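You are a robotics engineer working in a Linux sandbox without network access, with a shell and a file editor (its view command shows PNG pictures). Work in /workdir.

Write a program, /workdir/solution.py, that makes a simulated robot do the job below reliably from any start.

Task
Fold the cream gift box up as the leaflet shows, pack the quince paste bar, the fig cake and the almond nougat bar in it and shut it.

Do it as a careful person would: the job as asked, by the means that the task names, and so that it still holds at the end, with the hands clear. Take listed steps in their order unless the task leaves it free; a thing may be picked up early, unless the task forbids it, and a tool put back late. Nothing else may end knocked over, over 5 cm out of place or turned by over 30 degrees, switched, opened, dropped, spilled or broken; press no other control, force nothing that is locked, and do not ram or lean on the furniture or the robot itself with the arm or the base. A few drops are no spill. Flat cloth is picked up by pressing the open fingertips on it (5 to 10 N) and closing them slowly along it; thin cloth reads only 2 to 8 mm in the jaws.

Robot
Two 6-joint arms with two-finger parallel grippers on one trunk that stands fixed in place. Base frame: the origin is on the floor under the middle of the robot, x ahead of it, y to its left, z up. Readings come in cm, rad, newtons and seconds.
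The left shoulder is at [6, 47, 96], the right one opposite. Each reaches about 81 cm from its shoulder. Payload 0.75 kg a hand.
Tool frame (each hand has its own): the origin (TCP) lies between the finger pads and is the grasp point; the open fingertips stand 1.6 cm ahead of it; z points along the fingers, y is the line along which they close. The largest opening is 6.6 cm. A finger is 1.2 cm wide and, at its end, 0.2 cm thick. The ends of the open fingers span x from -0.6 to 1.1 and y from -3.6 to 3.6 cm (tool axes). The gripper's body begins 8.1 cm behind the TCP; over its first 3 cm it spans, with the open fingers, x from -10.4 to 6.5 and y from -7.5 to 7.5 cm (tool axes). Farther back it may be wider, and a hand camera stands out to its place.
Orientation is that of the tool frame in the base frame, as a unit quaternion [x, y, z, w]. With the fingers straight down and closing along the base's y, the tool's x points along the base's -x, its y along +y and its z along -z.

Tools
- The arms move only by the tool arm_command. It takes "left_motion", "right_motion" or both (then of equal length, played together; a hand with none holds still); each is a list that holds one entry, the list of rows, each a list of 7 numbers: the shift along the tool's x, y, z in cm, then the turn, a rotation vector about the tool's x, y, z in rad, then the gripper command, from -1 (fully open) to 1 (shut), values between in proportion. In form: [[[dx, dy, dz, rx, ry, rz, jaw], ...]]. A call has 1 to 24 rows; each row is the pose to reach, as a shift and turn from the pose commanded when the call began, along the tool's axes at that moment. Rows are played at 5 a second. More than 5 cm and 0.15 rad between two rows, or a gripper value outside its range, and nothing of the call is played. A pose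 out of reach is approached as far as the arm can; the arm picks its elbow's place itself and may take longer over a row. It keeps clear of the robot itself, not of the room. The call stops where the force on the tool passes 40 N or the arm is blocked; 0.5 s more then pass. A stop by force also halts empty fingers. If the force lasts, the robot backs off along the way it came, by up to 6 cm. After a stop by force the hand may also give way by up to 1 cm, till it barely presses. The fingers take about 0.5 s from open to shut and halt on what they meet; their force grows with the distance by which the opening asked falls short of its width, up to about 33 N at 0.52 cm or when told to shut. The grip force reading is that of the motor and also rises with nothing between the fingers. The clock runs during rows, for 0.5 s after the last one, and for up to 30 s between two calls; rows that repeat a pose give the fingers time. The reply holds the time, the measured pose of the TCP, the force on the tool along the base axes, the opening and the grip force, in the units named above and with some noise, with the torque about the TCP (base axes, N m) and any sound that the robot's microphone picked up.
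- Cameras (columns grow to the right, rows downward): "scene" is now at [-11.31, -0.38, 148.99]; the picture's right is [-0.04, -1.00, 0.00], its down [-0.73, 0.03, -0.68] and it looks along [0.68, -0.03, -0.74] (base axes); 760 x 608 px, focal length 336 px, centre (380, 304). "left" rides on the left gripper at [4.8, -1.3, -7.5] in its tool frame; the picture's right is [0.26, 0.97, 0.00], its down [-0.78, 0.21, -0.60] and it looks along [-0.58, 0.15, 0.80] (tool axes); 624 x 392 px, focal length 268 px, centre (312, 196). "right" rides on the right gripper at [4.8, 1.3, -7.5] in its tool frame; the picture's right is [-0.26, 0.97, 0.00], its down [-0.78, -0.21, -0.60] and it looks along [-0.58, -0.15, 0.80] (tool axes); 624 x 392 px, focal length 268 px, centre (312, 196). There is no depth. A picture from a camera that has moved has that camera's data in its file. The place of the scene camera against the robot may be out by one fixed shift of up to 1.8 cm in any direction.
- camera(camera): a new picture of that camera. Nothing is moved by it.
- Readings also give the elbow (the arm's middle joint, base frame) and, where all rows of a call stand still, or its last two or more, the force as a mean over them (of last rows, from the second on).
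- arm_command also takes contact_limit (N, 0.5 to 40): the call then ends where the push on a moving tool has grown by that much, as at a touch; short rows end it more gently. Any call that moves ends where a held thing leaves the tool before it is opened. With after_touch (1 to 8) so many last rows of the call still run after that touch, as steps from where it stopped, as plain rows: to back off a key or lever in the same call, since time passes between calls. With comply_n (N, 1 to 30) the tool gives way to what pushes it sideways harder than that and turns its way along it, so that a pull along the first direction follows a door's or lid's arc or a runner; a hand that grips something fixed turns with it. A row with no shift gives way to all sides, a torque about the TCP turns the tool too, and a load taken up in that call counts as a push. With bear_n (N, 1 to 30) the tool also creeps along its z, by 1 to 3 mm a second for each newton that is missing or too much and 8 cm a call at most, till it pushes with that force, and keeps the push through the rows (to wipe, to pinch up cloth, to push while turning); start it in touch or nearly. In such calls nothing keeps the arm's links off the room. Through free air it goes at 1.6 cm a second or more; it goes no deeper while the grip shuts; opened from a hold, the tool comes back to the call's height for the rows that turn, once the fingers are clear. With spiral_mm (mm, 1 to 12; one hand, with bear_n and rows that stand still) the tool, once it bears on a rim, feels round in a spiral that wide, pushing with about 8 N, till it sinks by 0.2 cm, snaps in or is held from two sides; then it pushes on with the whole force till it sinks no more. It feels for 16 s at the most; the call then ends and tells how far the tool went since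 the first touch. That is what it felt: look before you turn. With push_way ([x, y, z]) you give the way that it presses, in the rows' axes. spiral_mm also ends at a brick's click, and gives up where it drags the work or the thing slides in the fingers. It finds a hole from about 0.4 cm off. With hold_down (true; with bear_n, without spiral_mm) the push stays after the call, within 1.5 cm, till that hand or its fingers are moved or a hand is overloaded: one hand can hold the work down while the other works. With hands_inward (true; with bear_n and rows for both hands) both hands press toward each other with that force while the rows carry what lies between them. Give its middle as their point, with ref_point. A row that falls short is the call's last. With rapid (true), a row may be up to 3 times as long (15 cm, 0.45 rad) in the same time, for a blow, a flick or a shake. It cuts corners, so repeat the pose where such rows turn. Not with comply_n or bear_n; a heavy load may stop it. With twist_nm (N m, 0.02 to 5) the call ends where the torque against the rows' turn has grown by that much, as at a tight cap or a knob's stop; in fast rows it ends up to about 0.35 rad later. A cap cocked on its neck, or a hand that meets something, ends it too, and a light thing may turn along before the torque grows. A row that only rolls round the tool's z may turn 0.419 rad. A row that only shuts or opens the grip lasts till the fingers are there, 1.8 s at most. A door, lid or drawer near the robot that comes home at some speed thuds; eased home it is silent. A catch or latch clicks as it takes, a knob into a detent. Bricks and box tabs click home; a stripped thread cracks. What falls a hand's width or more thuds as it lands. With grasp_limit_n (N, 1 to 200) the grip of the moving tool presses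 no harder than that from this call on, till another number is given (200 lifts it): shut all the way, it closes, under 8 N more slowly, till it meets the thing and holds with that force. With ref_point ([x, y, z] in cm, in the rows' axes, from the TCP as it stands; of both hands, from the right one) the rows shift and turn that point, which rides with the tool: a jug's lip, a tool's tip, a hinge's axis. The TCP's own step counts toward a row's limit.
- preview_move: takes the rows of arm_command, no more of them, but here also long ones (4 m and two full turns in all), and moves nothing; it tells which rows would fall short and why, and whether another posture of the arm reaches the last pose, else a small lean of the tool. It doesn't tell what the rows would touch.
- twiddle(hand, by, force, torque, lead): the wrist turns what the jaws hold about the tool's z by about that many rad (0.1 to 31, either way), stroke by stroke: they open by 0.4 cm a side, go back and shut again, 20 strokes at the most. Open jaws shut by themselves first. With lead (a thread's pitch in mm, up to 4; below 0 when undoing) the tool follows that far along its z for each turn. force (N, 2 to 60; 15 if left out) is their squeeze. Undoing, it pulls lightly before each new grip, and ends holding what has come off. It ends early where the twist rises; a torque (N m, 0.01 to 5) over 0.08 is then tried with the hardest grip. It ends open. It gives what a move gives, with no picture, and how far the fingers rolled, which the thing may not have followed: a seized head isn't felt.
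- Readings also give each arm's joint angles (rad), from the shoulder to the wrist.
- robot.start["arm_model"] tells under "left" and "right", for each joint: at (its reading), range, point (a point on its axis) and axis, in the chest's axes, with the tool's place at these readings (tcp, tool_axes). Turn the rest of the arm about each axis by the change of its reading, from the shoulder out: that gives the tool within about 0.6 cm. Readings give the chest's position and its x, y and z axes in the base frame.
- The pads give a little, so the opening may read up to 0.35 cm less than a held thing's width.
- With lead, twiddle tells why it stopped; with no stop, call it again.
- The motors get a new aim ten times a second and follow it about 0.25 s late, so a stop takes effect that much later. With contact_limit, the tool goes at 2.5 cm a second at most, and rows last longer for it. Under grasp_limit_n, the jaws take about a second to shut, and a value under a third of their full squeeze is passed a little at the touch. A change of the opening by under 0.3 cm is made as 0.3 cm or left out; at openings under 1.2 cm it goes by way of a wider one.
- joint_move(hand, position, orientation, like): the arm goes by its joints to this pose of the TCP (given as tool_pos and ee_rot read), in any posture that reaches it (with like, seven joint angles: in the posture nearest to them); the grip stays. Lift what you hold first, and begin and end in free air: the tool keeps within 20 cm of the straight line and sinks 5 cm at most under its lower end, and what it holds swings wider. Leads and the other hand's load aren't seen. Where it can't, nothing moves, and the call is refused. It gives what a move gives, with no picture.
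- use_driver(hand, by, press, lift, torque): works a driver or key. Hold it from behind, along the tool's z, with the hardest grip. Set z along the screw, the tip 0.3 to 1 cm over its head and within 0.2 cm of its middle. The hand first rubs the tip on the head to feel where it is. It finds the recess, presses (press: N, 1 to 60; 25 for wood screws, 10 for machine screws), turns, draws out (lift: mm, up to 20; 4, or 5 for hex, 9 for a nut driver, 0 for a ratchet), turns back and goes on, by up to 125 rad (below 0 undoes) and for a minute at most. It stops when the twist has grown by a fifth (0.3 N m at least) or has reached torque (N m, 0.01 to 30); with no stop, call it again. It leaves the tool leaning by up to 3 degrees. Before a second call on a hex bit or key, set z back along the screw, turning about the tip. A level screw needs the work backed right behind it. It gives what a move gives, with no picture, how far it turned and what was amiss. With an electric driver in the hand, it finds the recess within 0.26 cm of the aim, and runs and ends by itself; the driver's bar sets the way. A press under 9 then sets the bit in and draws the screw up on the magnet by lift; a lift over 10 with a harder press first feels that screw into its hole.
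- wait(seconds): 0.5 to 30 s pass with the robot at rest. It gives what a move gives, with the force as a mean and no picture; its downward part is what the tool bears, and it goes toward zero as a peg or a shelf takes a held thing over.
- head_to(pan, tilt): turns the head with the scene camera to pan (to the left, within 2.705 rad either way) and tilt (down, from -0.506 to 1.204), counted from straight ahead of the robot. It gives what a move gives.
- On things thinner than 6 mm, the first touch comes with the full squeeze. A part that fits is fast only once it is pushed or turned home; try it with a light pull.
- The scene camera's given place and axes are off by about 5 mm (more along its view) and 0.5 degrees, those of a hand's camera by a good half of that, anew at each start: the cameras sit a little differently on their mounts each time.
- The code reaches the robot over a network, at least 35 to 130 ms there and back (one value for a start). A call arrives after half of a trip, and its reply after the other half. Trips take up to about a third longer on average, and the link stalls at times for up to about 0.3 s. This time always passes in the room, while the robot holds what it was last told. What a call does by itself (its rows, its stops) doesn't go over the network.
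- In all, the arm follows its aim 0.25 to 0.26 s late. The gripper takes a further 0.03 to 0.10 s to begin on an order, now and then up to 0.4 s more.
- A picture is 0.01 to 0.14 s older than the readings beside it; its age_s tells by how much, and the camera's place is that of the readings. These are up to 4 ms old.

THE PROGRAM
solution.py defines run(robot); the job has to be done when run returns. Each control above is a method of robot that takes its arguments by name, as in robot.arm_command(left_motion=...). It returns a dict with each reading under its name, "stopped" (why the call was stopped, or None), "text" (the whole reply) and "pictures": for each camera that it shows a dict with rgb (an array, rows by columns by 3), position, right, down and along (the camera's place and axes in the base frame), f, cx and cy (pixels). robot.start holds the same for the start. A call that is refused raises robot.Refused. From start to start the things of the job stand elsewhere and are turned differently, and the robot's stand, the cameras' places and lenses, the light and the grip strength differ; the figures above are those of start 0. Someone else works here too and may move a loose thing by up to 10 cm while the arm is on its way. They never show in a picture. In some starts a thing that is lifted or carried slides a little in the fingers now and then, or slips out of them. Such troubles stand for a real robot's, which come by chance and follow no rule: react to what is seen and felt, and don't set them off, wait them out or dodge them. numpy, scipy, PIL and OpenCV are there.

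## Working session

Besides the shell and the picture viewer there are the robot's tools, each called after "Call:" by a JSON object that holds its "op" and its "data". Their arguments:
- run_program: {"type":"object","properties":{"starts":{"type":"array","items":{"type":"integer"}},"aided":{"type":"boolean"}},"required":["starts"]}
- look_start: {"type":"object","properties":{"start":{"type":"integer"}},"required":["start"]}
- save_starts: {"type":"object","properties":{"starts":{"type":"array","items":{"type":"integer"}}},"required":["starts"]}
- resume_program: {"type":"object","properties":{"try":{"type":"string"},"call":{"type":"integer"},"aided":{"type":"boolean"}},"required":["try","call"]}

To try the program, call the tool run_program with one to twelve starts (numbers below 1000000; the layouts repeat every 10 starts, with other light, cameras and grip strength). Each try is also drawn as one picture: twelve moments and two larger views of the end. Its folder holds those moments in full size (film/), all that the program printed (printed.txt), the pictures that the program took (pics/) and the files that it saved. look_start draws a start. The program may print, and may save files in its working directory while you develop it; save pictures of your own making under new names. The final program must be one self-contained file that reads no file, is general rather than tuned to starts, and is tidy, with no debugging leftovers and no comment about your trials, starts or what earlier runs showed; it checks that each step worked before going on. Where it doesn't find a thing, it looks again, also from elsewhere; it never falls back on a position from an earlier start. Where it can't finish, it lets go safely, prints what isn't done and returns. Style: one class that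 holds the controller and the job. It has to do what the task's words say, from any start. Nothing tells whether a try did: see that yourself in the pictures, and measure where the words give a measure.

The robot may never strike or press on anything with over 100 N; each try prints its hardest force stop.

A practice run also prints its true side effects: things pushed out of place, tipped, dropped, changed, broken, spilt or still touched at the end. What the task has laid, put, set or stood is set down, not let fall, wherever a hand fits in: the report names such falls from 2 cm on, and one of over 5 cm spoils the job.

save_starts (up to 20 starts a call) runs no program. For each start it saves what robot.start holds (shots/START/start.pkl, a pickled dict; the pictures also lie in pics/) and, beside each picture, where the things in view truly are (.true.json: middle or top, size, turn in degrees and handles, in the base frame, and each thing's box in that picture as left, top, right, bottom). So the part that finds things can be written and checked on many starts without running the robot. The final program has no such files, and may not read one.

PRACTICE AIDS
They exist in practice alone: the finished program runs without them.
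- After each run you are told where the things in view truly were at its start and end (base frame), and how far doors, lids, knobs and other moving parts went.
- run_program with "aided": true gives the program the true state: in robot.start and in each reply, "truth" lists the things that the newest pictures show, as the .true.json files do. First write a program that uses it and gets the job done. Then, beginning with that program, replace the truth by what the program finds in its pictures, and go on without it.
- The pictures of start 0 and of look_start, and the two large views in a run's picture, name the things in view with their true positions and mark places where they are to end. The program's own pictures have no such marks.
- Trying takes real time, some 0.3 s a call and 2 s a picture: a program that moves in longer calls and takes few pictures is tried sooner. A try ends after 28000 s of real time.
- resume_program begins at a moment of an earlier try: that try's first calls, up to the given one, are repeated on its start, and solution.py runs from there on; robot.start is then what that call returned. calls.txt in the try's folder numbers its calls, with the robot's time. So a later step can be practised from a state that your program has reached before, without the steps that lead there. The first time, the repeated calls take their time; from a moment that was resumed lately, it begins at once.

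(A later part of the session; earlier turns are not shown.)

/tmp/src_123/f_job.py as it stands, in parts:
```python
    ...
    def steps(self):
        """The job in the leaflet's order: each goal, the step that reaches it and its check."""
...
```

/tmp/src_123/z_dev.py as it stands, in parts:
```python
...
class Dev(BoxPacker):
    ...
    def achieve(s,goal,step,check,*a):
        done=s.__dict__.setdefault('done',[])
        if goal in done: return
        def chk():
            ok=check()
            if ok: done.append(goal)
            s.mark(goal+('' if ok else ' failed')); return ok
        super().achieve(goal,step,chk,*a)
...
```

```bash
cd /workdir && cat src/f_job.py src/z_dev.py dev/full.py dev/mk.py; ls dev; cat dev/to_ears.py 2>/dev/null
```

```text
    # --------------------------------------------------------------------------------------- job

    def back_off(self):
        """Lets go and draws the hands back along their fingers, then upward; one that holds the box down goes last."""
        for hand in sorted(HANDS, key=lambda hand: -self.push[hand][2]):
            self.resync(hand)
            tip, axes = self.where(hand)
            jaw = min(self.width(hand) + 2.5, OPEN)
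            for back in (8, 5, 2, 0):
                try:
                    self.move(hand, (tip, axes, jaw), (tip,), (tip - back * axes[:, 2],), (tip - back * axes[:, 2] + back * UP,),
                              step=1.5, grasp_limit_n=200)
                    break
                except RuntimeError:
                    continue

    def recentre(self, slack):
        """Brings the box back to its place if it has been pushed more than this far from there."""
        origin, yaw = self.work_place()
        if np.linalg.norm(self.origin - origin) > slack or abs(wrap(self.yaw - yaw)) > 3 * slack:
            if self.folds.get("front", 0) > 22:
                self.slide_box("right")
            else:
                self.park()
                self.place_blank()

    def achieve(self, goal, step, check, slack=2.2):
        """Does a step, with the box within slack of its place, and repeats it until the check finds that it has worked."""
        for _ in range(4):
            try:
                if self.ready:
                    self.recentre(slack)
                step()
            except RuntimeError as trouble:
                print(f"{goal}: {trouble}")
                self.back_off()
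            if check():
                return
        raise RuntimeError(f"{goal} did not work")

    def stands(self, least, *names):
        """A check that these creases stay folded at least so far."""
        return lambda: self.inspect(*names) > least

    def steps(self):
        """The job in the leaflet's order: each goal, the step that reaches it and its check."""
        return [
            ("laying out the work", self.prepare, lambda: self.ready),
            ("raising the front wall", self.raise_front, self.stands(22, "front")),
            ("folding the front wall", self.fold_front, self.stands(54, "front"), 7.0),
            ("raising the back wall", self.raise_back, self.stands(32, "back")),
            ("folding the back wall", self.fold_back, self.stands(62, "back")),
            *[(f"folding the {hand} ears", partial(self.fold_ears, hand),
               self.stands(64, f"{hand} front ear", f"{hand} back ear"), 1.5) for hand in HANDS],
            *[(f"raising the {hand} side", partial(self.raise_side, hand), self.stands(28, f"{hand} outer")) for hand in HANDS],
            *[(f"latching the {hand} side", partial(self.close_side, hand), partial(self.side_latched, hand)) for hand in HANDS],
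            ("packing", self.pack, lambda: len(self.look_into_box()) == len(WRAPPERS)),
            ("creasing the lid's flaps", self.crease_lid, self.lid_creased, 4.0),
            ("shutting the lid", self.shut, self.is_shut, 9.0),
            ("pressing the lid home", self.press_lid, self.is_shut, np.inf),
        ]

    def do_job(self):
        left = self.steps()
        try:
            while left:
                self.achieve(*left[0])
                del left[0]
            print("The box is folded, packed and shut.")
        except (RuntimeError, ValueError, cv2.error, self.robot.Refused) as trouble:
            print(f"Giving up, since {trouble}. Not done: {', '.join(goal for goal, *_ in left)}.")
            self.back_off()
        with suppress(RuntimeError):
            self.park()


import os, pickle, base64, time, traceback
np.set_printoptions(precision=2,suppress=True,linewidth=200)
def short(n): return n.replace('right ','R').replace('left ','L').replace('front ear','fe').replace('back ear','be')
class Counter:
    def __init__(s,r,n): s.r=r; s.n=n; s.start=r.start; s.Refused=r.Refused; s.T={}; s.seen=[]; s.fresh=set(); s.f=open('log.txt','w'); s.note(r.start)
    def note(s,r):
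        if r.get('truth') and r.get('pictures'):
            s.seen=[]
            for t in r['truth']:
                n=t['name'].replace('cream gift box ','').replace('cream gift box','box').replace(' wall','').replace('lid wing','wing').replace(' flap',''); s.T[n]=t; s.seen.append(n); s.fresh.add(n)
    def __getattr__(s,k):
        def f(**kw):
            s.n+=1; r=getattr(s.r,k)(**kw)
            if k=='preview_move': return r
            if k!='camera': s.fresh=set()
            s.note(r)
            extra=[l for l in r.get('text','').split('\n') if l.strip() and not l.startswith(('stops so','t:','left_','right_','chest','head','left joints','right joints','truth'))]
            if k!='camera' and (extra or r.get('stopped')): print(f'   #{s.n} TEXT',str(extra)[:300],file=s.f); s.f.flush()
            return r
        return f
class Dev(BoxPacker):
    def log(s,*a): print(f"#{s.robot.n} {s.reading['t']:.0f}s",*a,file=s.robot.f); s.robot.f.flush()
    def mark(s,name):
        name=name.replace('the ','').replace(' ','_')
        while os.path.exists(f'state_{name}.pkl') and not getattr(s,'dry',0): name+='+'
        st={k:v for k,v in s.__dict__.items() if k not in('robot','reading','dry','VERB','note') and not callable(v)}
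        pickle.dump((s.robot.n,st),open(f'state_{name}.pkl','wb')); s.log('MARK',name)
    def truth(s,tag='',cam='scene',take=True):
        if take: s.take(cam)
        T=s.robot.T
        if 'box' in T:
            b=T['box']; s.log('TRUE',tag,b['centre'],b['yaw'],b['tilt'],{n:round(T[n]['now']) for n in s.robot.seen if 'now' in T[n] and abs(T[n]['now'])>1.5})
    def note(s,tag,*names,cams=('scene',)):
        for c in cams: s.robot.camera(camera=c)
        T=s.robot.T
        def derive():
            b=T.get('box',{})
            for w,sg in (('front',-1),('back',1)):
                if w in s.robot.fresh or not b or b['centre']==0: continue
                es=[]
                for h in HANDS:
                    n=f'{h} {w} ear'
                    if n in s.robot.fresh:
                        v=sg*(rz(-b['yaw'])@(np.array(T[n]['centre'])-b['centre']))[1]-5.75; bb=2.75*sind(T[n]['now'])
                        es.append(np.degrees(np.arccos(np.clip(v/np.hypot(2.68,bb),-1,1))-np.arctan2(bb,2.68)))
                if es: T[w]={'now':np.mean(es)+0.0,'derived':1}; s.robot.fresh.add(w)
        for c in HANDS:
            if any(n not in s.robot.fresh for n in names): derive()
            if any(n not in s.robot.fresh for n in names): s.robot.camera(camera=c)
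        derive(); b=T.get('box',{})
        s.log('  ',tag,' '.join(short(n)+':'+(('~' if 'derived' in T[n] else '')+str(round(T[n]['now'])) if n in s.robot.fresh else '?') for n in names),'box',b.get('centre'),b.get('yaw'),*(['tilt',b['tilt']] if b.get('tilt') else []),'F',np.int32(rz(-s.yaw)@s.reading['left_contact_force']),np.int32(rz(-s.yaw)@s.reading['right_contact_force']))
    def keep(s,views,names):
        if getattr(s,'dry',0): return
        st={k:s.__dict__[k] for k in('origin','yaw','folds','offset','mount_error','far','table')}
        pickle.dump(([{k:(np.uint8(v.clip(0,255)) if k in('red','green','blue','card','wood') else v) for k,v in w.items() if k!='slopes'} for w in views],names,st,{n:s.robot.T[n] for n in s.robot.fresh}),open(f'insp_{s.robot.n}.pkl','wb'))
    def inspect(s,*names): r=super().inspect(*names); s.report('INSPECT',names+('front','back')); return r
    def achieve(s,goal,step,check,*a):
        done=s.__dict__.setdefault('done',[])
        if goal in done: return
        def chk():
            ok=check()
            if ok: done.append(goal)
            s.mark(goal+('' if ok else ' failed')); return ok
        super().achieve(goal,step,chk,*a)
    def report(s,tag,free):
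        T=s.robot.T; b=T.get('box')
        if b and b['centre']!=0: s.log('  ',tag,'at',s.origin[:2].round(1),'err',s.origin[:2]-b['centre'][:2],round(s.yaw-b['yaw'],1),' '.join(f"{short(k)}:{s.folds.get(k,0):.0f}/{round(T[k]['now']) if k in s.robot.fresh else '?'}" for k in s.folds if k in free or k in s.robot.fresh and abs(T[k]['now']-s.folds[k])>7))
    VERB=False; DATA=[]
    def play(s,paths,**k):
        ok=super().play(paths,**k)
        for h in paths: s.DATA.append((h,s.aim[h].copy(),s.joints(h),s.reading[h+'_contact_force'],s.reading.get(h+'_torque'),s.push[h]))
        return ok
    def work(s,h,*a,**k):
        super().work(h,*a,**k)
        if s.VERB:
            t,R=s.where(h); g,G=forward(h,s.goal[h]); B=rz(-s.yaw)
            s.log('      w goal',B@(g-s.origin),'err',B@(t-g),'rot',np.round(B@np.degrees(to_rotvec(R@G.T)),1),'push',np.round(B@s.push[h]),'F',np.round(B@s.reading[h+'_contact_force']),'holder err',B@(s.where(OTHER[h])[0]-forward(OTHER[h],s.goal[OTHER[h]])[0]),np.round(B@s.reading[OTHER[h]+'_contact_force']))
    def see_packet(s,name,view,*a):
        p=super().see_packet(name,view,*a); t=s.robot.T.get(name)
        if p is None: s.log('   see',name[:3],view['camera'],'None',t and t['centre'])
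        elif t and a: s.log('   see',name[:3],view['camera'],'err',p[:2]-t['centre'][:2],round(wrap(p[2]-t['yaw'],180),1))
        return p
    def pick(s,hand,name,*a):
        ok=super().pick(hand,name,*a); s.log('pick',name[:3],ok,'width',s.width(hand),'grip',s.reading.get(hand+'_grip_force')); return ok
    def in_place(s):
        ok=super().in_place()
        if not ok: s.truth('MOVED bare %.2f'%s.bare,take=False)
        elif s.bare>0.06: s.log('   confirm bare %.2f'%s.bare)
        return ok
    def look_into_box(s):
        r=super().look_into_box(); s.keep([s.take('scene')],('inbox',)); os.rename(f'insp_{s.robot.n}.pkl',f'inbox_{s.robot.n}.pkl'); s.log('   in box',{k[:3]:round(v,1) for k,v in r.items()}); return r
    def carry(s,hand,name,place,way,*a):
        ok=super().carry(hand,name,place,way,*a); s.robot.camera(camera='scene'); t=s.robot.T.get(name,{}); s.log('carry',name[:3],ok,place,'->',way[-1][0][:2],'tilt %.0f slant %.0f lift %.1f'%(*np.degrees(np.arcsin(way[0][1][2,[1,0]])),(way[1][0]-way[0][0])[2]),'true',t.get('centre'),t.get('yaw'),t.get('tilt')); return ok
    def tipbox(s,h): return rz(-s.yaw)@(s.where(h)[0]-s.origin)
    def calibrate(s):
        t=time.process_time(); fit=super().calibrate()
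        s.log('CAL n',{c:sum(x['camera']==c for x in s.sightings) for c in s.mount_error},'chi %.2f max %.1f'%(np.sqrt(np.mean(fit.fun[30:]**2)),abs(fit.fun).max()),'box',s.origin,round(s.yaw,1),'cpu %.1f'%(time.process_time()-t))
        s.truth('cal',take=False)
    def drag(s,points,middle,turn):
        s.log('DRAG from',s.origin[:2],round(s.yaw),'turn %.0f'%turn,'to',middle[:2],{h:p[:2].tolist() for h,p in points.items()},'far',s.far); super().drag(points,middle,turn)
def run(robot):
    n,st=pickle.loads(base64.b64decode(STATE)) if STATE else (0,{})
    b=Dev(Counter(robot,n)); b.__dict__.update(st); b.VERB=False
    b.__dict__.setdefault('latched',set())
    if b.table is not None: b.near=b.table[...,0].min()
    import builtins; globals()['print']=lambda *a,**k: builtins.print(*a,**k) if k else b.log('PRINT',*a)
    try: script(b)
    except Exception: b.log('FAILED',traceback.format_exc()[-700:])
def script(b):
    b.do_job(); b.note('END','lid','tuck','left wing','right wing')
# usage: mk.py script.py [run state]
import sys,glob,base64,pickle
parts=sorted(glob.glob('/workdir/src/[a-z]_*.py')); st=''
if len(sys.argv)>2:
    d=glob.glob('/workdir/runs/'+sys.argv[2]+'*')[0]; raw=open(f'{d}/state_{sys.argv[3]}.pkl','rb').read(); st=base64.b64encode(raw).decode(); print(d.split('/')[-1],'call',pickle.loads(raw)[0])
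src=''.join(open(p).read() for p in parts)+f'\nSTATE={st!r}\n'+open(sys.argv[1]).read()
compile(src,'solution.py','exec'); open('/workdir/solution.py','w').write(src)
base.py
base2.py
d.sh
dat.py
dr9.py
dragsim.py
dragsim2.py
dry.py
e1.py
e2.py
e3.py
e4.py
e4b.py
e5.py
e6.py
e7.py
e8.py
ears.py
edge.py
end.py
final.py
fing.pkl
fold.py
full.py
geo.py
geo2.py
hand.py
i2.py
i3.py
i4.py
ib.py
ib2.py
ib3.py
insp.py
l2.sh
last.sh
left.py
lint.py
logs.sh
mk.py
mont.py
off.py
ov.py
p1.py
p2.py
p3.py
pk.py
pk2.py
pk3.py
pk4.py
pk5.py
pk70.py
plan72.py
reg.py
regcmp.py
rest.py
s1.py
s10.py
s11.py
s12.py
s13.py
s14.py
s15.py
s16.py
s17.py
s18.py
s19.py
s2.py
s20.py
s21.py
s22.py
s23.py
s24.py
s25.py
s26.py
s27.py
s3.py
s4.py
s5.py
s6.py
s7.py
s8.py
s9.py
sc.py
scan.py
scan2.py
shut.py
shut2.py
shut3.py
shut4.py
shut5.py
side.py
stiff.py
t1.py
t10.py
t11.py
t12.py
t13.py
t14.py
t2.py
t3.py
t4.py
t5.py
t6.py
t7.py
t8.py
t9.py
tips.py
to_ears.py
tr.py
verify.py
vis0.py
w1.py
w2.py
w3.py
z.py
def script(b):
    for st in b.steps()[:7]: b.achieve(*st)
```

```bash
cd /workdir && cat src/d_pack.py src/e_shut.py
```

```text
    # ----------------------------------------------------------------------------------- packets

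    def see_packet(self, name, view, around=(42.0, 0.0), span=58.0):
        """The packet's x, y and yaw, or None."""
        pose, top = self.camera_pose(view), self.origin[2] + PACKET[2]
        limits = (0.0 if view["camera"] in HANDS else self.near - 3, self.far)
        score, place = match_packet(view, pose, name, np.array([*around[:2], top]), span, 0.5, range(0, 180, 15), *limits)
        if score > 0.8:
            score, place = match_packet(view, pose, name, np.array([*place[:2], top]), 1.0, 0.1,
                                        place[2] + np.arange(-15, 16, 1.5), *limits)
        return place if score > 1.0 else None

    def find_packets(self, names):
        """Finds these packets on the table with the scene camera; for one that is hidden, the hands go and look as well."""
        found = {}
        for spot in (None, (27, -42), (38, -22), (48, -36), (24, -26)):
            if spot:
                self.fly({hand: (*self.room_pose(hand, (*spot, 25), -165, 80), OPEN) for hand in HANDS})
            for camera in ("scene", *HANDS) if spot else ("scene",):
                view = self.take(camera)
                places = {name: self.see_packet(name, view) for name in names if name not in found}
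                found.update({name: place for name, place in places.items() if place is not None})
                if len(found) == len(names):
                    return found
        raise RuntimeError(" and ".join(f"the {name}" for name in names if name not in found) + " cannot be found")

    def look_into_box(self):
        """The u of each packet whose wrapper stands out from the shaded card in the opening of the box."""
        self.park()
        view = self.take("scene")
        self.locate(view)
        u, v = np.mgrid[-9:9:0.2, -5:5:0.2]
        shares, light = colours(view, self.box_camera(view), np.dstack([u, v, 0 * u + 5.3]))
        masks = {name: has_hue(name, shares, light, np.median(shares, (0, 1)), 0.38) for name in WRAPPERS}
        return {name: u[mask].mean() for name, mask in masks.items() if mask.mean() > 0.012}

    def clear_of_leaflet(self, tip, axes):
        x, y, _ = (tip + (HAND_CORNERS - TIP) @ axes.T).T
        return not ((x > self.far - 1.5) & (abs(y) < 30)).any()

    def can_take(self, hand, way):
        """Whether the arm can come down to the first of these (tip, axes), pass through them all and rise from the last."""
        q = easy_postures(hand, way, 10.0)
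        return q is not None and all(self.clear_of_leaflet(*pose) for pose in way) and self.can_follow(hand, q)

    def plan_carry(self, hand, place, target, holds, onward=()):
        """Waypoints from the packet's place to the target, with the first of these holds that the arm can keep.

        The arm must also be able to go on from over the target to the points in onward.
        """
        least = wrap(target[2] - place[2], 180)
        for hold, turn in itertools.product(holds, (least, least - np.copysign(180, least))):
            start, end = (np.array([*point[:2], self.origin[2] + grasp_height(hold)]) for point in (place, target))
            way = [(start + part * (end - start) + 2.5 * UP, rz(target[2] - (1 - part) * turn) @ hold)
                   for part in np.linspace(0, 1, 6)]
            way = [(start, way[0][1]), *way, (end, way[-1][1])]
            if self.can_take(hand, way[:-1] + [(point, way[-1][1]) for point in onward or [end]]):
                return way
        return None

    def rake(self, hand, name, place):
        """Draws a packet that no grip can reach some way toward the middle of the hand's room, with both fingertips behind it."""
        wanted = np.degrees(np.arctan2(-36 * HANDS[hand] - place[1], 42 - place[0]))
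        quarter = round((wanted - place[2]) / 90)
        heading = place[2] + 90 * quarter
        forth = rz(heading) @ [1, 0, 0]
        behind = np.array([*place[:2], self.origin[2] + 1.0]) - PACKET[quarter % 2] / 2 * forth
        for elevation, roll in itertools.product((70, 60, 50, 85, 100, 115, 130), (0, 180)):
            axes = lean(heading, elevation, roll)
            first, last = behind - 2.8 * forth, behind + 5.0 * forth
            if self.can_take(hand, [(first, axes), (last, axes)]):
                self.fly({hand: (first + 9.5 * UP, axes, 3.0)})
                self.touch(hand, (first + 2 * UP,), step=2.0, settle=True)
                self.touch(hand, (first,), (last,), (last - 1.5 * forth,), step=0.8)
                self.move(hand, (last - 1.5 * forth + 9.5 * UP,), step=2.0)
                return
        raise RuntimeError(f"the {name} is out of reach")

    def pick(self, hand, name, place, axes):
        """Looks at the packet from close by and takes it gently by its long sides; False if it is not there."""
        def over(height):
            return np.array([*place[:2], self.origin[2] + height])

        self.fly({hand: (over(10.5), axes, OPEN)})
        for _ in range(4):
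            self.move(hand, (over(5), axes, OPEN), step=2.0, settle=True)
            seen = self.see_packet(name, self.take(hand), place, 7.0)
            if seen is None or abs(wrap(seen[2] - place[2], 180)) > 12:
                break
            axes, shift, place = rz(wrap(seen[2] - place[2], 180)) @ axes, np.hypot(*(seen - place)[:2]), seen
            if shift < 1.2:
                if (self.move(hand, (over(3), axes), (over(grasp_height(axes)),), step=1.0, settle=True)
                        and self.move(hand, (None, None, 0.0), hold=7, grasp_limit_n=3.5)
                        and abs(self.width(hand) - PACKET[1]) < 0.7):
                    return True
                break
        self.move(hand, (None, None, OPEN), (self.sent(hand) + 9 * UP,), grasp_limit_n=200)
        return False

    def carry(self, hand, name, place, way, over_box=()):
        """Takes a packet from its place along the way, and on over the box if that is still there, and sets it down.

        Returns False if it did not get there.
        """
        if not self.pick(hand, name, place, way[0][1]):
            return False
        lifted = self.sent(hand) + way[1][0] - way[0][0]
        held = self.move(hand, (lifted,), *way[2:-1], step=2.0, settle=True) and self.width(hand) > PACKET[1] - 0.6
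        if held and over_box and self.in_place():
            way = over_box
            held = self.move(hand, *way[:-1], step=2.0, settle=True) and self.width(hand) > PACKET[1] - 0.6
        held = (held and self.move(hand, (np.minimum(way[-2][0], way[-1][0] + 1.5 * UP),), step=1.0, settle=True)
                and self.move(hand, way[-1], step=0.5, hold=1))
        self.move(hand, (None, None, max(self.width(hand), PACKET[1]) + 0.6), hold=2)
        self.move(hand, (self.sent(hand) + 9 * UP,), step=2.0)
        self.move(hand, (None, None, OPEN), grasp_limit_n=200)
        return held

    def lay_aside(self, name, places, failures):
        """Carries a packet to a free spot at the side; after failures it tries other holds.

        The box is first slid away from a packet that lies too near it to be taken.
        """
        holds = [rz(flip) @ rx(tilt) @ ry(slant) @ FINGERS_DOWN
                 for tilt in (0, 7, -7) for slant in (0, 15, -15, 30, -30) for flip in (0, 180)]
        place = places[name]
        hand = "left" if place[1] > (self.origin[1] if self.latched else 0.0) else "right"
        if self.latched and abs(place[1] - self.origin[1]) < 20:
            self.slide_box(OTHER[hand], place[1] + 23 * HANDS[hand])
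            self.park()
        spots = [np.array([x, -46 * HANDS[hand], -50 * HANDS[hand]]) for x in range(34, 57)]
        spot = min(spots, key=lambda spot: abs(spot[0] - place[0]) + 100 * sum(
            max(0, 11 - np.hypot(*(spot - places[other])[:2])) for other in places if other != name))
        way = self.plan_carry(hand, place, spot, holds[2 * failures:] + holds[:2 * failures])
        try:
            if way and failures % 3 < 2:
                return self.carry(hand, name, place, way)
            self.rake(hand, name, place)
        except RuntimeError as trouble:
            print(f"laying the {name} aside: {trouble}")
            self.back_off()
        return failures % 3 < 2 and not way

    def clear_room(self, names):
        """Lays these packets out of the way of the hands and of the blank, turned so that they can be carried into the box."""
        failures = dict.fromkeys(names, 0)
        for _ in range(12):
            places = self.find_packets(names)
            astray = [name for name, (x, y, yaw) in places.items()
                      if not (42 < abs(y) < 52 and 31 < x < 59 and abs(wrap(yaw - np.copysign(50, y), 180)) < 20)]
            if not astray:
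                return places
            failures[astray[0]] += not self.lay_aside(astray[0], places, failures[astray[0]])
            self.park()
        raise RuntimeError("the packets could not be laid out of the way")

    def pack(self):
        """Lays the packets side by side in the box; the box is slid toward a hand that cannot reach the free place."""
        slack = 3.0
        for _ in range(9):
            packed = self.look_into_box()
            if len(packed) == len(WRAPPERS):
                return
            places = self.clear_room([name for name in WRAPPERS if name not in packed])
            self.recentre(slack)
            name = max(places, key=lambda name: places[name][1])
            hand = "left" if places[name][1] > 0 else "right"
            slot = max(SLOTS, key=lambda u: min([3.0] + [abs(u - other) for other in packed.values()]))
            hold = rz(-90) @ lean(-90, 75, 180)
            beside, inside = (self.at([u, v, grasp_height(hold)]) for u, v in ((HANDS[hand] * 23.0, 0.0), (slot, 0.35)))
            onward = [beside + 9.2 * UP, inside + 9.2 * UP, inside + CARD * UP]
            way = self.plan_carry(hand, places[name], np.array([*beside[:2], self.yaw + 90]), [hold], onward)
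            if way:
                self.carry(hand, name, places[name], way, [(point,) for point in onward])
                self.withdraw(hand, (16, -3, 2))
            else:
                self.slide_box(OTHER[hand], -5.0 * HANDS[hand])
                slack = 8.0
        raise RuntimeError("the packets could not all be packed")

    # ---------------------------------------------------------------------------------- shutting

    def on_lid(self, hand, fold, point, axes, jaw=0.0, finger=(0, 0, 0), push=(0, 0, 0)):
        """A waypoint that rides on the lid: point and axes are counted from its hinge, with the lid upright."""
        return self.pose(hand, LID_HINGE + rx(fold) @ point, rx(fold) @ axes, jaw, rx(fold) @ finger, push)

    def on_tuck(self, hand, lid, fold, jaw=0.0, back=0.0, force=0.0):
        """The waypoint with the jaws astride the tuck flap, or that far back from there."""
        axes = rx(fold) @ lean(0, 18, 180)
        point = [4.8, -0.15, 11.17 - 0.03 * force] + rx(fold) @ [0, 0, 2.2] - back * axes[:, 2]
        return self.on_lid(hand, lid, point, axes, jaw, push=-force * UP)

    def on_wing(self, hand, lid, jaw, push=(0, 0, 0)):
        """The waypoint with the lid and a wing that is folded against it between the jaws."""
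        return self.on_lid(hand, lid, [6.5, -0.15 - 0.3 * jaw, 7.9], lean(5, 20, 180), jaw, push=push)

    def hold_tuck(self, hand):
        """Pinches the tuck flap, sets the lid upright and the box in its place by it, and holds the box down."""
        lid, fold = max(self.folds["lid"] - 2, 2), self.tuck_rest
        self.arrive({hand: self.on_tuck(hand, lid, fold, 4.0, 8.0)})
        self.confirm()
        self.touch(hand, self.on_tuck(hand, lid, fold, 4.0), step=1.5, settle=True)
        self.move(hand, self.on_tuck(hand, lid, fold), hold=3)
        self.note("pinched %.2f" % self.width(hand), "lid", "tuck")
        self.check_pinch(hand)
        self.move(hand, *[self.on_tuck(hand, part * lid, fold, force=lid / 5) for part in np.linspace(1, 0, 7)], step=1.0)
        origin, yaw = self.work_place()
        self.origin, self.yaw = np.clip(self.origin, origin - 1.2, origin + 1.2), np.clip(self.yaw, yaw - 3, yaw + 3)
        self.move(hand, self.on_tuck(hand, 0, fold), self.on_tuck(hand, 0, fold, force=12), step=0.7)
        self.folds.update(lid=0.0, tuck=fold)
        self.note("held", "lid", "tuck")

    def let_go_lid(self, hand):
        """Opens the jaws that hold the lid a little and draws them out to the side."""
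        tip, outward = self.sent(hand), rz(self.yaw) @ [HANDS[hand], 0, 0]
        self.move(hand, *[(tip + way * outward, None, jaw, np.zeros(3))
                          for way, jaw in ((0, 2.0), (0, 2.0), (3, 2.4), (6, 3.0), (10, 3.0))], step=1.0)

    def crease_tuck(self, hand):
        """Bends the pinched tuck flap far forward and back to where it will rest."""
        self.move(hand, *[self.on_tuck(hand, 0, fold, force=12) for fold in range(0, 127, 9)],
                  *[self.on_tuck(hand, 0, fold, force=(fold - 50) / 7) for fold in range(120, 49, -10)], step=1.0)
        self.folds["tuck"] = self.tuck_rest = 48.0
        self.note("creased", "lid", "tuck", "right wing")

    def fold_wing(self, hand, hold=0):
        """Pushes a wing forward from behind and pinches it to the lid, while the other hand holds the tuck flap."""
        def at(fold, radius=3.0, force=0.0):
            along, normal = rz(-fold) @ [1, 0, 0], rz(-fold) @ FRONT
            point = [9.2, 0, 7.9] + radius * along - 0.3 * normal
            return self.on_lid(hand, 0, point, lean(0, 20, 180), np.clip(1.2 - point[1], 0, OPEN), FRONT, force * normal)

        self.hold_tuck(OTHER[hand])
        self.arrive({hand: at(-18, 8.0)})
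        self.work(hand, [at(-30), at(-5)], 0.7)
        self.follow(hand, [at(fold, force=min(2 + fold / 20, 4.5)) for fold in range(10, 137, 14)])
        self.note("136", "lid", f"{hand} wing")
        self.work(hand, [at(155, 2.8, 4.5)] + [self.on_wing(hand, 0, 0.0)] * (3 + hold), 0.6)
        self.check_pinch(hand, 2)
        self.folds[f"{hand} wing"] = 94.0

    def crease_lid(self):
        """Folds the right wing, for just so long that it springs back to a right angle, and the tuck flap."""
        if self.wing_set:
            self.hold_tuck("left")
        else:
            self.fold_wing("right", hold=0 if "right wing" in self.folds else 7)
            self.let_go_lid("right")
            self.wing_set = True
        self.note("out", "lid", "right wing", "tuck")
        if self.tuck_rest < 25:
            self.crease_tuck("left")
        self.let_go_lid("left")

    def lid_creased(self):
        """Whether both flaps stay folded. The tuck flap is seen nearly edge on, so its angle is only told roughly."""
        self.inspect("lid", "tuck")
        if self.folds["tuck"] < 25:
            self.tuck_rest = max(self.folds["tuck"], 0.0)
        self.folds["tuck"] = self.tuck_rest
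        return self.wing_set and self.tuck_rest >= 25

    def lower_lid(self):
        """Folds the left wing and swings the lid half shut, where the left hand is left holding it loosely."""
        self.fold_wing("left")
        lids = range(0, 46, 3)
        self.move_both({"left": [self.on_wing("left", lid, AJAR) for lid in lids],
                        "right": [self.on_tuck("right", lid, self.tuck_rest, force=12 - lid / 4) for lid in lids]})
        self.note("half %.2f lag %.2f %.2f" % (self.width("left"), self.lag("left"), self.lag("right")), "lid", "tuck", "left wing", "right wing")
        blocked = self.lag("right") > 1.6
        self.let_go_lid("right")
        self.note("right out", "lid", "left wing", "right wing", "tuck")
        if blocked:
            self.let_go_lid("left")
            raise RuntimeError("the lid is caught on the box")
        self.folds["lid"] = 45.0

    def on_top(self, lid, above=0.0, force=0.0):
        """The right hand's waypoint with its fingertips on the outside of the lid."""
        return self.pose("right", LID_HINGE + rx(lid) @ [-1.0, 0.5 + above, 8.6], lean(-85, 47), push=-force * UP)

    def tuck_in(self):
        """The left hand lowers the lid while the right one holds the tuck flap in, so that it passes behind the front wall.

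        This goes in one quick stroke, since the left hand has to press its wing flat for as long as it lasts.
        """
        def behind(lid, fold, radius, force=0.0):
            point = LID_HINGE + rx(lid) @ [-6.3, 0, 11.17] + rx(lid + fold) @ [0, 0.45, radius]
            return self.pose("right", point, lean(-85, 47), push=force * rx(lid + fold) @ FRONT)

        self.arrive({"right": behind(45, 15, 5.5)})
        self.touch("right", behind(45, 30, 3.6), behind(45, 55, 3.2), step=0.8)
        self.note("touch", "lid", "tuck")
        stroke = {"left": [], "right": []}
        for lid, fold in [(45, fold) for fold in range(65, 116, 10)] + [(lid, 122) for lid in range(47, 72, 3)]:
            force = min(fold / 12 - 3, 7)
            stroke["right"].append(behind(lid, fold, np.interp(lid, (60, 71), (3.2, 2.6)), force))
            stroke["left"].append(self.on_wing("left", lid, AJAR * (fold < 70), -0.7 * force * (UP + rx(lid + fold) @ FRONT)))
        stroke["left"].append(self.on_wing("left", 71, AJAR, -2 * UP - 3 * rx(193) @ FRONT))
        self.move_both(stroke, step=9.0)
        self.tuck_rest = 66.0
        self.note("71 lag %.2f" % self.lag("left"), "lid", "tuck", "left wing")
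        self.move_both({"right": [behind(70, 100, 2.4), behind(70, 65, 2.2), behind(70, 10, 2.0), self.on_top(70, 1.8), self.on_top(71)],
                        "left": [self.on_wing("left", 71, AJAR, -2 * UP)]}, step=0.8)
        self.note("on top", "lid", "tuck")
        self.let_go_lid("left")
        self.note("left out", "lid", "tuck", "left wing")
        self.move("right", self.on_top(80, force=4), self.on_top(90, force=5), step=0.4)
        self.note("90", "lid", "tuck")
        self.withdraw("right", (0, 0, 3), (0, 0, 6))
        self.withdraw("left", (4, 0, 8))
        self.folds.update(lid=90.0, tuck=90.0)
        self.note("free", "lid", "tuck", "left wing", "right wing")

    def shut(self):
        """Shuts the lid. A try that fails may bend the right wing out again, so the next one folds it anew."""
        if self.folds["lid"] > 70:
            return self.press_lid()
        if not self.wing_set:
            self.crease_lid()
            self.lid_creased()
        self.wing_set = False
        self.lower_lid()
        self.mark("half")
        self.tuck_in()

    def press_lid(self):
        self.arrive({"right": self.on_top(90, 6.0)})
        self.confirm()
        self.touch("right", self.on_top(90, 2.0), step=1.5, settle=True)
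        self.touch("right", self.on_top(90, force=4), self.on_top(90, force=18), step=0.5, hold=2)
        self.note(f"home {self.tipbox('right')}", "lid", "tuck")
        self.withdraw("right", (0, 0, 3), (0, 0, 6))

    def is_shut(self):
        self.inspect("lid", "tuck")
        return self.folds["lid"] > 78 and self.folds["tuck"] > 72
```

```bash
cd /workdir && for s in 107 108; do echo == $s; sed -n 95,175p runs/123_start$s/calls.txt | awk '{printf "%s:%s:%s  ", $1,$2,substr($4,1,3)}'; echo; ls runs/123_start$s/pics | grep png | sed -n 25,70p | tr '\n' ' '; echo; done
```

```text
== 107
95:142.9:arm  96:146.3:arm  97:148.8:arm  98:148.9:cam  99:150.3:arm  100:152.2:arm  101:155.1:arm  102:155.2:cam  103:156.4:arm  104:160.2:arm  105:163.6:arm  106:165.5:arm  107:166.9:arm  108:169.5:arm  109:171.1:arm  110:172.0:arm  111:174.9:arm  112:178.5:arm  113:182.0:arm  114:183.8:arm  115:188.7:arm  116:189.8:arm  117:189.8:cam  118:190.0:cam  119:190.1:cam  120:191.6:arm  121:193.9:arm  122:196.3:arm  123:196.4:cam  124:197.9:arm  125:199.7:arm  126:200.6:arm  127:204.4:arm  128:206.3:arm  129:206.4:cam  130:207.6:arm  131:211.1:arm  132:214.5:arm  133:216.3:arm  134:217.7:arm  135:220.4:arm  136:222.0:arm  137:222.9:arm  138:226.6:arm  139:229.4:arm  140:230.9:arm  141:232.1:arm  142:234.7:arm  143:238.5:arm  144:240.3:arm  145:241.6:arm  146:246.3:arm  147:247.3:arm  148:247.4:cam  149:247.6:cam  150:247.7:cam  151:250.4:arm  152:250.6:cam  153:252.2:arm  154:253.6:arm  155:255.0:arm  156:258.5:arm  157:261.9:arm  158:262.9:arm  159:264.7:arm  160:266.7:arm  161:266.8:cam  162:266.9:cam  163:267.1:cam  164:270.1:arm  165:270.2:cam  166:272.1:arm  167:273.5:arm  168:274.3:arm  169:275.9:arm  170:276.8:arm  171:280.8:arm  172:283.0:arm  173:285.3:arm  174:287.1:arm  175:288.7:arm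  
100_left.png 101_right.png 103_left.png 104_right.png 107_left.png 108_right.png 110_left.png 111_right.png 114_scene.png 119_scene.png 123_right.png 142_scene.png 143_left.png 144_right.png 148_scene.png 154_right.png 177_scene.png 178_left.png 179_right.png 181_scene.png 191_scene.png 192_left.png 193_right.png 195_scene.png 210_scene.png 222_scene.png 223_left.png 224_right.png 228_scene.png 244_scene.png 245_left.png 246_right.png 248_scene.png 255_scene.png 256_left.png 257_right.png 261_scene.png 278_scene.png 279_left.png 280_right.png 284_scene.png 301_scene.png 302_left.png 303_right.png 305_scene.png 324_scene.png 
== 108
95:159.5:cam  96:160.9:arm  97:162.8:arm  98:165.9:arm  99:166.0:cam  100:167.3:arm  101:170.5:arm  102:174.2:arm  103:177.6:arm  104:179.4:arm  105:183.3:arm  106:184.3:arm  107:184.5:cam  108:184.6:cam  109:184.8:cam  110:186.2:arm  111:188.4:arm  112:190.9:arm  113:191.0:cam  114:192.4:arm  115:194.4:arm  116:195.2:arm  117:199.0:arm  118:200.9:arm  119:201.0:cam  120:202.3:arm  121:205.7:arm  122:209.2:arm  123:211.0:arm  124:212.5:arm  125:215.2:arm  126:216.8:arm  127:217.6:arm  128:221.3:arm  129:224.1:arm  130:225.6:arm  131:226.8:arm  132:229.4:arm  133:233.3:arm  134:234.9:arm  135:236.0:arm  136:240.6:arm  137:241.6:arm  138:241.8:cam  139:241.9:cam  140:242.1:cam  141:245.2:arm  142:245.3:cam  143:247.0:arm  144:248.4:arm  145:249.7:arm  146:253.1:arm  147:256.3:arm  148:257.2:arm  149:259.0:arm  150:261.1:arm  151:261.2:cam  152:261.4:cam  153:261.5:cam  154:264.2:arm  155:264.3:cam  156:266.0:arm  157:267.4:arm  158:268.3:arm  159:269.9:arm  160:270.8:arm  161:274.8:arm  162:277.1:arm  163:279.3:arm  164:281.1:arm  165:282.8:arm  166:283.6:arm  167:285.5:arm  168:286.9:arm  169:287.0:cam  170:288.5:arm  171:290.3:arm  172:294.5:arm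  173:299.1:arm  174:301.6:arm  175:303.2:arm  
099_right.png 101_left.png 102_right.png 105_left.png 106_right.png 108_left.png 109_right.png 112_scene.png 117_scene.png 121_right.png 131_scene.png 132_left.png 133_right.png 137_scene.png 143_right.png 166_scene.png 167_left.png 168_right.png 170_scene.png 180_scene.png 181_left.png 182_right.png 184_scene.png 199_scene.png 211_scene.png 212_left.png 213_right.png 217_scene.png 233_scene.png 234_left.png 235_right.png 237_scene.png 244_scene.png 245_left.png 246_right.png 250_scene.png 267_scene.png 268_left.png 269_right.png 273_scene.png 290_scene.png 291_left.png 292_right.png 294_scene.png 313_scene.png 314_left.png 
```

```bash
cd /workdir && cat > dev/front.py <<'E'
def script(b):
    st=b.steps()
    b.achieve(*st[0]); b.VERB=True
    b.achieve(*st[1])
E
python3 dev/mk.py dev/front.py
```

```text
(no output)
```

Call:
{"op": "run_program", "data": {"starts": [107,108,106], "aided": true}}

```text
start 107: the program ran to its end; ended at 200 s after 131 calls; force stops 0; side effects: none; picture: runs/124_start107/film.png
truly, at the start (base frame, cm): cream gift box middle [37.3, -10.1, 74.1], turned -60.0 degrees; quince paste bar middle [36.7, 33.9, 75.0], turned -105.0 degrees; cream gift box inside top [37.6, -9.9, 74.3], turned -60.0 degrees; fig cake middle [46.9, 31.6, 75.0], turned 27.0 degrees; almond nougat bar middle [30.0, -37.5, 75.0], turned -171.0 degrees; cream gift box front wall middle [30.1, -14.3, 74.1], turned to 0.0 degrees (shut 90.0, open 0.0); cream gift box left inner wall middle [27.8, 6.3, 74.1], turned to 0.0 degrees (shut 90.0, open 0.0); cream gift box left wall top middle [29.3, 3.8, 74.1], turned to 0.0 degrees (shut 90.0, open 0.0); cream gift box left back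 ear middle [38.2, 4.9, 74.1], turned to 0.0 degrees (shut 90.0, open 0.0); cream gift box right front ear middle [36.4, -25.0, 74.1], turned to -0.0 degrees (shut 90.0, open 0.0); cream gift box left outer wall middle [30.8, 1.2, 74.1], turned to -0.0 degrees (shut 90.0, open 0.0); cream gift box right outer wall middle [43.8, -21.3, 74.1], turned to -0.0 degrees (shut 90.0, open 0.0); cream gift box left front ear middle [23.9, -3.4, 74.1], turned to -0.0 degrees (shut 90.0, open 0.0); cream gift box back wall middle [44.6, -5.8, 74.1], turned to -0.0 degrees (shut 90.0, open 0.0); cream gift box left lid wing middle [46.2, 8.0, 74.1], turned to 0.0 degrees (shut 90.0, open 0.0); cream gift box right wall top middle [45.3, -23.9, 74.1], turned to 0.0 degrees (shut 90.0, open 0.0)
truly, at the end (base frame, cm): cream gift box middle [37.6, 1.7, 74.2], turned -70.0 degrees; quince paste bar middle [36.0, 46.5, 75.0], turned -130.0 degrees; cream gift box inside top [38.0, 1.9, 74.3], turned -70.0 degrees; fig cake middle [47.0, 46.9, 75.0], turned 51.0 degrees; almond nougat bar middle [35.5, -45.8, 75.0], turned 131.0 degrees; cream gift box left inner wall middle [31.0, 19.4, 74.2], turned to -0.0 degrees (shut 90.0, open 0.0); cream gift box right inner wall middle [44.2, -16.0, 74.2], turned to 0.0 degrees (shut 90.0, open 0.0); cream gift box right front ear middle [35.1, -12.5, 76.2], turned to 12.0 degrees (shut 90.0, open 0.0); cream gift box left wall top middle [32.0, 16.7, 74.2], turned to -0.0 degrees (shut 90.0, open 0.0); cream gift box right wall top middle [43.2, -13.3, 74.2], turned to -0.0 degrees (shut 90.0, open 0.0); cream gift box left front ear middle [26.1, 10.8, 75.8], turned to 0.0 degrees (shut 90.0, open 0.0); cream gift box left outer wall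 middle [33.1, 13.9, 74.2], turned to 0.0 degrees (shut 90.0, open 0.0); cream gift box right outer wall middle [42.2, -10.5, 74.2], turned to 0.0 degrees (shut 90.0, open 0.0); cream gift box left back ear middle [41.0, 16.3, 74.2], turned to 0.0 degrees (shut 90.0, open 0.0); cream gift box right back ear middle [49.7, -7.1, 74.2], turned to 0.0 degrees (shut 90.0, open 0.0); cream gift box front wall middle [30.4, -1.0, 75.9], turned to 40.8 degrees (shut 90.0, open 0.0)
truly, parts that move: cream gift box front wall turns from 90 (shut) to 0 (open) degrees: 0 at the start, 0 to 82.8 on the way, 40.8 at the end; cream gift box left inner wall turns from 90 (shut) to 0 (open) degrees: 0 at the start, 0 to 0 on the way, -0 at the end; cream gift box left wall top turns from 90 (shut) to 0 (open) degrees: 0 at the start, 0 to 0 on the way, -0 at the end; cream gift box left back ear turns from 90 (shut) to 0 (open) degrees: 0 at the start, 0 to 0 on the way, 0 at the end; cream gift box right front ear turns from 90 (shut) to 0 (open) degrees: -0 at the start, -0 to 29.6 on the way, 12 at the end; cream gift box left outer wall turns from 90 (shut) to 0 (open) degrees: -0 at the start, -0 to -0 on the way, 0 at the end; cream gift box right outer wall turns from 90 (shut) to 0 (open) degrees: -0 at the start, -0 to -0 on the way, 0 at the end; cream gift box left front ear turns from 90 (shut) to 0 (open) degrees: -0 at the start, -0 to -0 on the way, 0 at the end

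start 108: the program ran to its end; ended at 209 s after 127 calls; force stops 0; side effects: none; picture: runs/124_start108/film.png
truly, at the start (base frame, cm): cream gift box middle [35.8, -1.9, 74.1], turned -126.0 degrees; quince paste bar middle [28.2, 29.0, 75.0], turned -36.0 degrees; cream gift box inside top [36.2, -2.1, 74.3], turned -126.0 degrees; fig cake middle [62.7, 31.7, 75.0], turned -33.0 degrees; almond nougat bar middle [37.6, -28.0, 75.0], turned 18.0 degrees; cream gift box left front ear middle [36.5, 13.1, 74.1], turned to -0.0 degrees (shut 90.0, open 0.0); cream gift box left wall top middle [45.2, 11.1, 74.1], turned to 0.0 degrees (shut 90.0, open 0.0); cream gift box left inner wall middle [46.9, 13.4, 74.1], turned to 0.0 degrees (shut 90.0, open 0.0); cream gift box left outer wall middle [43.4, 8.6, 74.1], turned to -0.0 degrees (shut 90.0, open 0.0); cream gift box right outer wall middle [28.2, -12.4, 74.1], turned to -0.0 degrees (shut 90.0, open 0.0); cream gift box right back ear middle [35.2, -16.9, 74.1], turned to 0.0 degrees (shut 90.0, open 0.0); cream gift box right wall top middle [26.5, -14.9, 74.1], turned to 0.0 degrees (shut 90.0, open 0.0); cream gift box back wall middle [42.7, -6.8, 74.1], turned to -0.0 degrees (shut 90.0, open 0.0); cream gift box right inner wall middle [24.8, -17.2, 74.1], turned to 0.0 degrees (shut 90.0, open 0.0); cream gift box right front ear middle [21.8, -7.2, 74.1], turned to -0.0 degrees (shut 90.0, open 0.0); cream gift box front wall middle [29.0, 3.0, 74.1], turned to 0.0 degrees (shut 90.0, open 0.0)
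truly, at the end (base frame, cm): cream gift box middle [37.3, 2.8, 74.2], turned -77.0 degrees; quince paste bar middle [33.7, 46.0, 75.0], turned 51.0 degrees; cream gift box inside top [37.7, 2.8, 74.3], turned -77.0 degrees; fig cake middle [55.8, 45.8, 75.0], turned -130.0 degrees; almond nougat bar middle [37.6, -46.0, 75.0], turned -50.0 degrees; cream gift box left inner wall middle [32.9, 21.2, 74.2], turned to 0.0 degrees (shut 90.0, open 0.0); cream gift box right inner wall middle [41.7, -15.6, 74.2], turned to 0.1 degrees (shut 90.0, open 0.0); cream gift box right front ear middle [33.1, -11.1, 76.2], turned to 12.6 degrees (shut 90.0, open 0.0); cream gift box left wall top middle [33.6, 18.3, 74.2], turned to -0.0 degrees (shut 90.0, open 0.0); cream gift box right wall top middle [41.0, -12.8, 74.2], turned to -0.1 degrees (shut 90.0, open 0.0); cream gift box left front ear middle [27.0, 13.1, 75.8], turned to 0.0 degrees (shut 90.0, open 0.0); cream gift box left outer wall middle [34.3, 15.4, 74.2], turned to 0.1 degrees (shut 90.0, open 0.0); cream gift box right outer wall middle [40.4, -9.9, 74.2], turned to 0.0 degrees (shut 90.0, open 0.0); cream gift box left back ear middle [42.5, 16.8, 74.2], turned to 0.0 degrees (shut 90.0, open 0.0); cream gift box right back ear middle [48.3, -7.5, 74.2], turned to 0.0 degrees (shut 90.0, open 0.0); cream gift box front wall middle [29.8, 1.0, 75.8], turned to 40.3 degrees (shut 90.0, open 0.0)
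truly, parts that move: cream gift box left front ear turns from 90 (shut) to 0 (open) degrees: -0 at the start, -0 to -0 on the way, 0 at the end; cream gift box left wall top turns from 90 (shut) to 0 (open) degrees: 0 at the start, 0 to 0 on the way, -0 at the end; cream gift box left inner wall turns from 90 (shut) to 0 (open) degrees: 0 at the start, 0 to 0.1 on the way, 0 at the end; cream gift box left outer wall turns from 90 (shut) to 0 (open) degrees: -0 at the start, -0 to 0.1 on the way, 0.1 at the end; cream gift box right outer wall turns from 90 (shut) to 0 (open) degrees: -0 at the start, -0 to -0 on the way, 0 at the end; cream gift box right back ear turns from 90 (shut) to 0 (open) degrees: 0 at the start, 0 to 0 on the way, 0 at the end; cream gift box right wall top turns from 90 (shut) to 0 (open) degrees: 0 at the start, -0.1 to 0 on the way, -0.1 at the end; cream gift box back wall turns from 90 (shut) to 0 (open) degrees: -0 at the start, -0 to -0 on the way, 0 at the end

start 106: the program ran to its end; ended at 170 s after 117 calls; force stops 0; side effects: none; picture: runs/124_start106/film.png
truly, at the start (base frame, cm): cream gift box middle [31.7, 9.9, 74.1], turned -87.0 degrees; quince paste bar middle [37.3, 34.9, 75.0], turned -173.0 degrees; cream gift box inside top [32.1, 9.9, 74.3], turned -87.0 degrees; fig cake middle [52.8, 33.3, 75.0], turned 13.0 degrees; almond nougat bar middle [44.0, -31.8, 75.0], turned -18.0 degrees; cream gift box left inner wall middle [30.8, 28.8, 74.1], turned to 0.0 degrees (shut 90.0, open 0.0); cream gift box left back ear middle [39.3, 22.8, 74.1], turned to 0.0 degrees (shut 90.0, open 0.0); cream gift box right wall top middle [32.4, -6.1, 74.1], turned to 0.0 degrees (shut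 90.0, open 0.0); cream gift box left wall top middle [30.9, 25.8, 74.1], turned to 0.0 degrees (shut 90.0, open 0.0); cream gift box right outer wall middle [32.3, -3.1, 74.1], turned to -0.0 degrees (shut 90.0, open 0.0); cream gift box right front ear middle [24.0, -3.0, 74.1], turned to -0.0 degrees (shut 90.0, open 0.0); cream gift box right inner wall middle [32.6, -9.0, 74.1], turned to 0.0 degrees (shut 90.0, open 0.0); cream gift box left outer wall middle [31.0, 22.9, 74.1], turned to -0.0 degrees (shut 90.0, open 0.0); cream gift box left lid wing middle [47.9, 21.8, 74.1], turned to 0.0 degrees (shut 90.0, open 0.0); cream gift box right back ear middle [40.5, -2.2, 74.1], turned to 0.0 degrees (shut 90.0, open 0.0); cream gift box left front ear middle [22.8, 22.0, 74.1], turned to -0.0 degrees (shut 90.0, open 0.0)
truly, at the end (base frame, cm): cream gift box middle [35.6, 3.0, 74.2], turned -75.0 degrees; quince paste bar middle [36.8, 46.1, 75.0], turned -131.0 degrees; cream gift box inside top [36.0, 3.1, 74.3], turned -75.0 degrees; fig cake middle [51.7, 46.0, 75.0], turned 50.0 degrees; almond nougat bar middle [44.1, -45.9, 75.0], turned -50.0 degrees; cream gift box left inner wall middle [30.5, 21.3, 74.2], turned to -0.0 degrees (shut 90.0, open 0.0); cream gift box right inner wall middle [40.6, -15.2, 74.2], turned to -0.0 degrees (shut 90.0, open 0.0); cream gift box right front ear middle [31.8, -10.9, 76.2], turned to 11.8 degrees (shut 90.0, open 0.0); cream gift box left wall top middle [31.3, 18.4, 74.2], turned to -0.0 degrees (shut 90.0, open 0.0); cream gift box right wall top middle [39.8, -12.4, 74.2], turned to -0.0 degrees (shut 90.0, open 0.0); cream gift box left front ear middle [24.8, 13.0, 75.8], turned to 0.0 degrees (shut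 90.0, open 0.0); cream gift box left outer wall middle [32.1, 15.5, 74.2], turned to 0.1 degrees (shut 90.0, open 0.0); cream gift box right outer wall middle [39.0, -9.5, 74.2], turned to 0.0 degrees (shut 90.0, open 0.0); cream gift box left back ear middle [40.2, 17.3, 74.2], turned to 0.0 degrees (shut 90.0, open 0.0); cream gift box right back ear middle [46.9, -6.8, 74.2], turned to 0.0 degrees (shut 90.0, open 0.0); cream gift box front wall middle [28.1, 0.9, 75.8], turned to 40.1 degrees (shut 90.0, open 0.0)
truly, parts that move: cream gift box left inner wall turns from 90 (shut) to 0 (open) degrees: 0 at the start, 0 to 0 on the way, -0 at the end; cream gift box left back ear turns from 90 (shut) to 0 (open) degrees: 0 at the start, 0 to 0 on the way, 0 at the end; cream gift box right wall top turns from 90 (shut) to 0 (open) degrees: 0 at the start, 0 to 0 on the way, -0 at the end; cream gift box left wall top turns from 90 (shut) to 0 (open) degrees: 0 at the start, 0 to 0 on the way, -0 at the end; cream gift box right outer wall turns from 90 (shut) to 0 (open) degrees: -0 at the start, -0 to -0 on the way, 0 at the end; cream gift box right front ear turns from 90 (shut) to 0 (open) degrees: -0 at the start, -0 to 28.5 on the way, 11.8 at the end; cream gift box right inner wall turns from 90 (shut) to 0 (open) degrees: 0 at the start, 0 to 0 on the way, -0 at the end; cream gift box left outer wall turns from 90 (shut) to 0 (open) degrees: -0 at the start, -0 to 0.1 on the way, 0.1 at the end
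```

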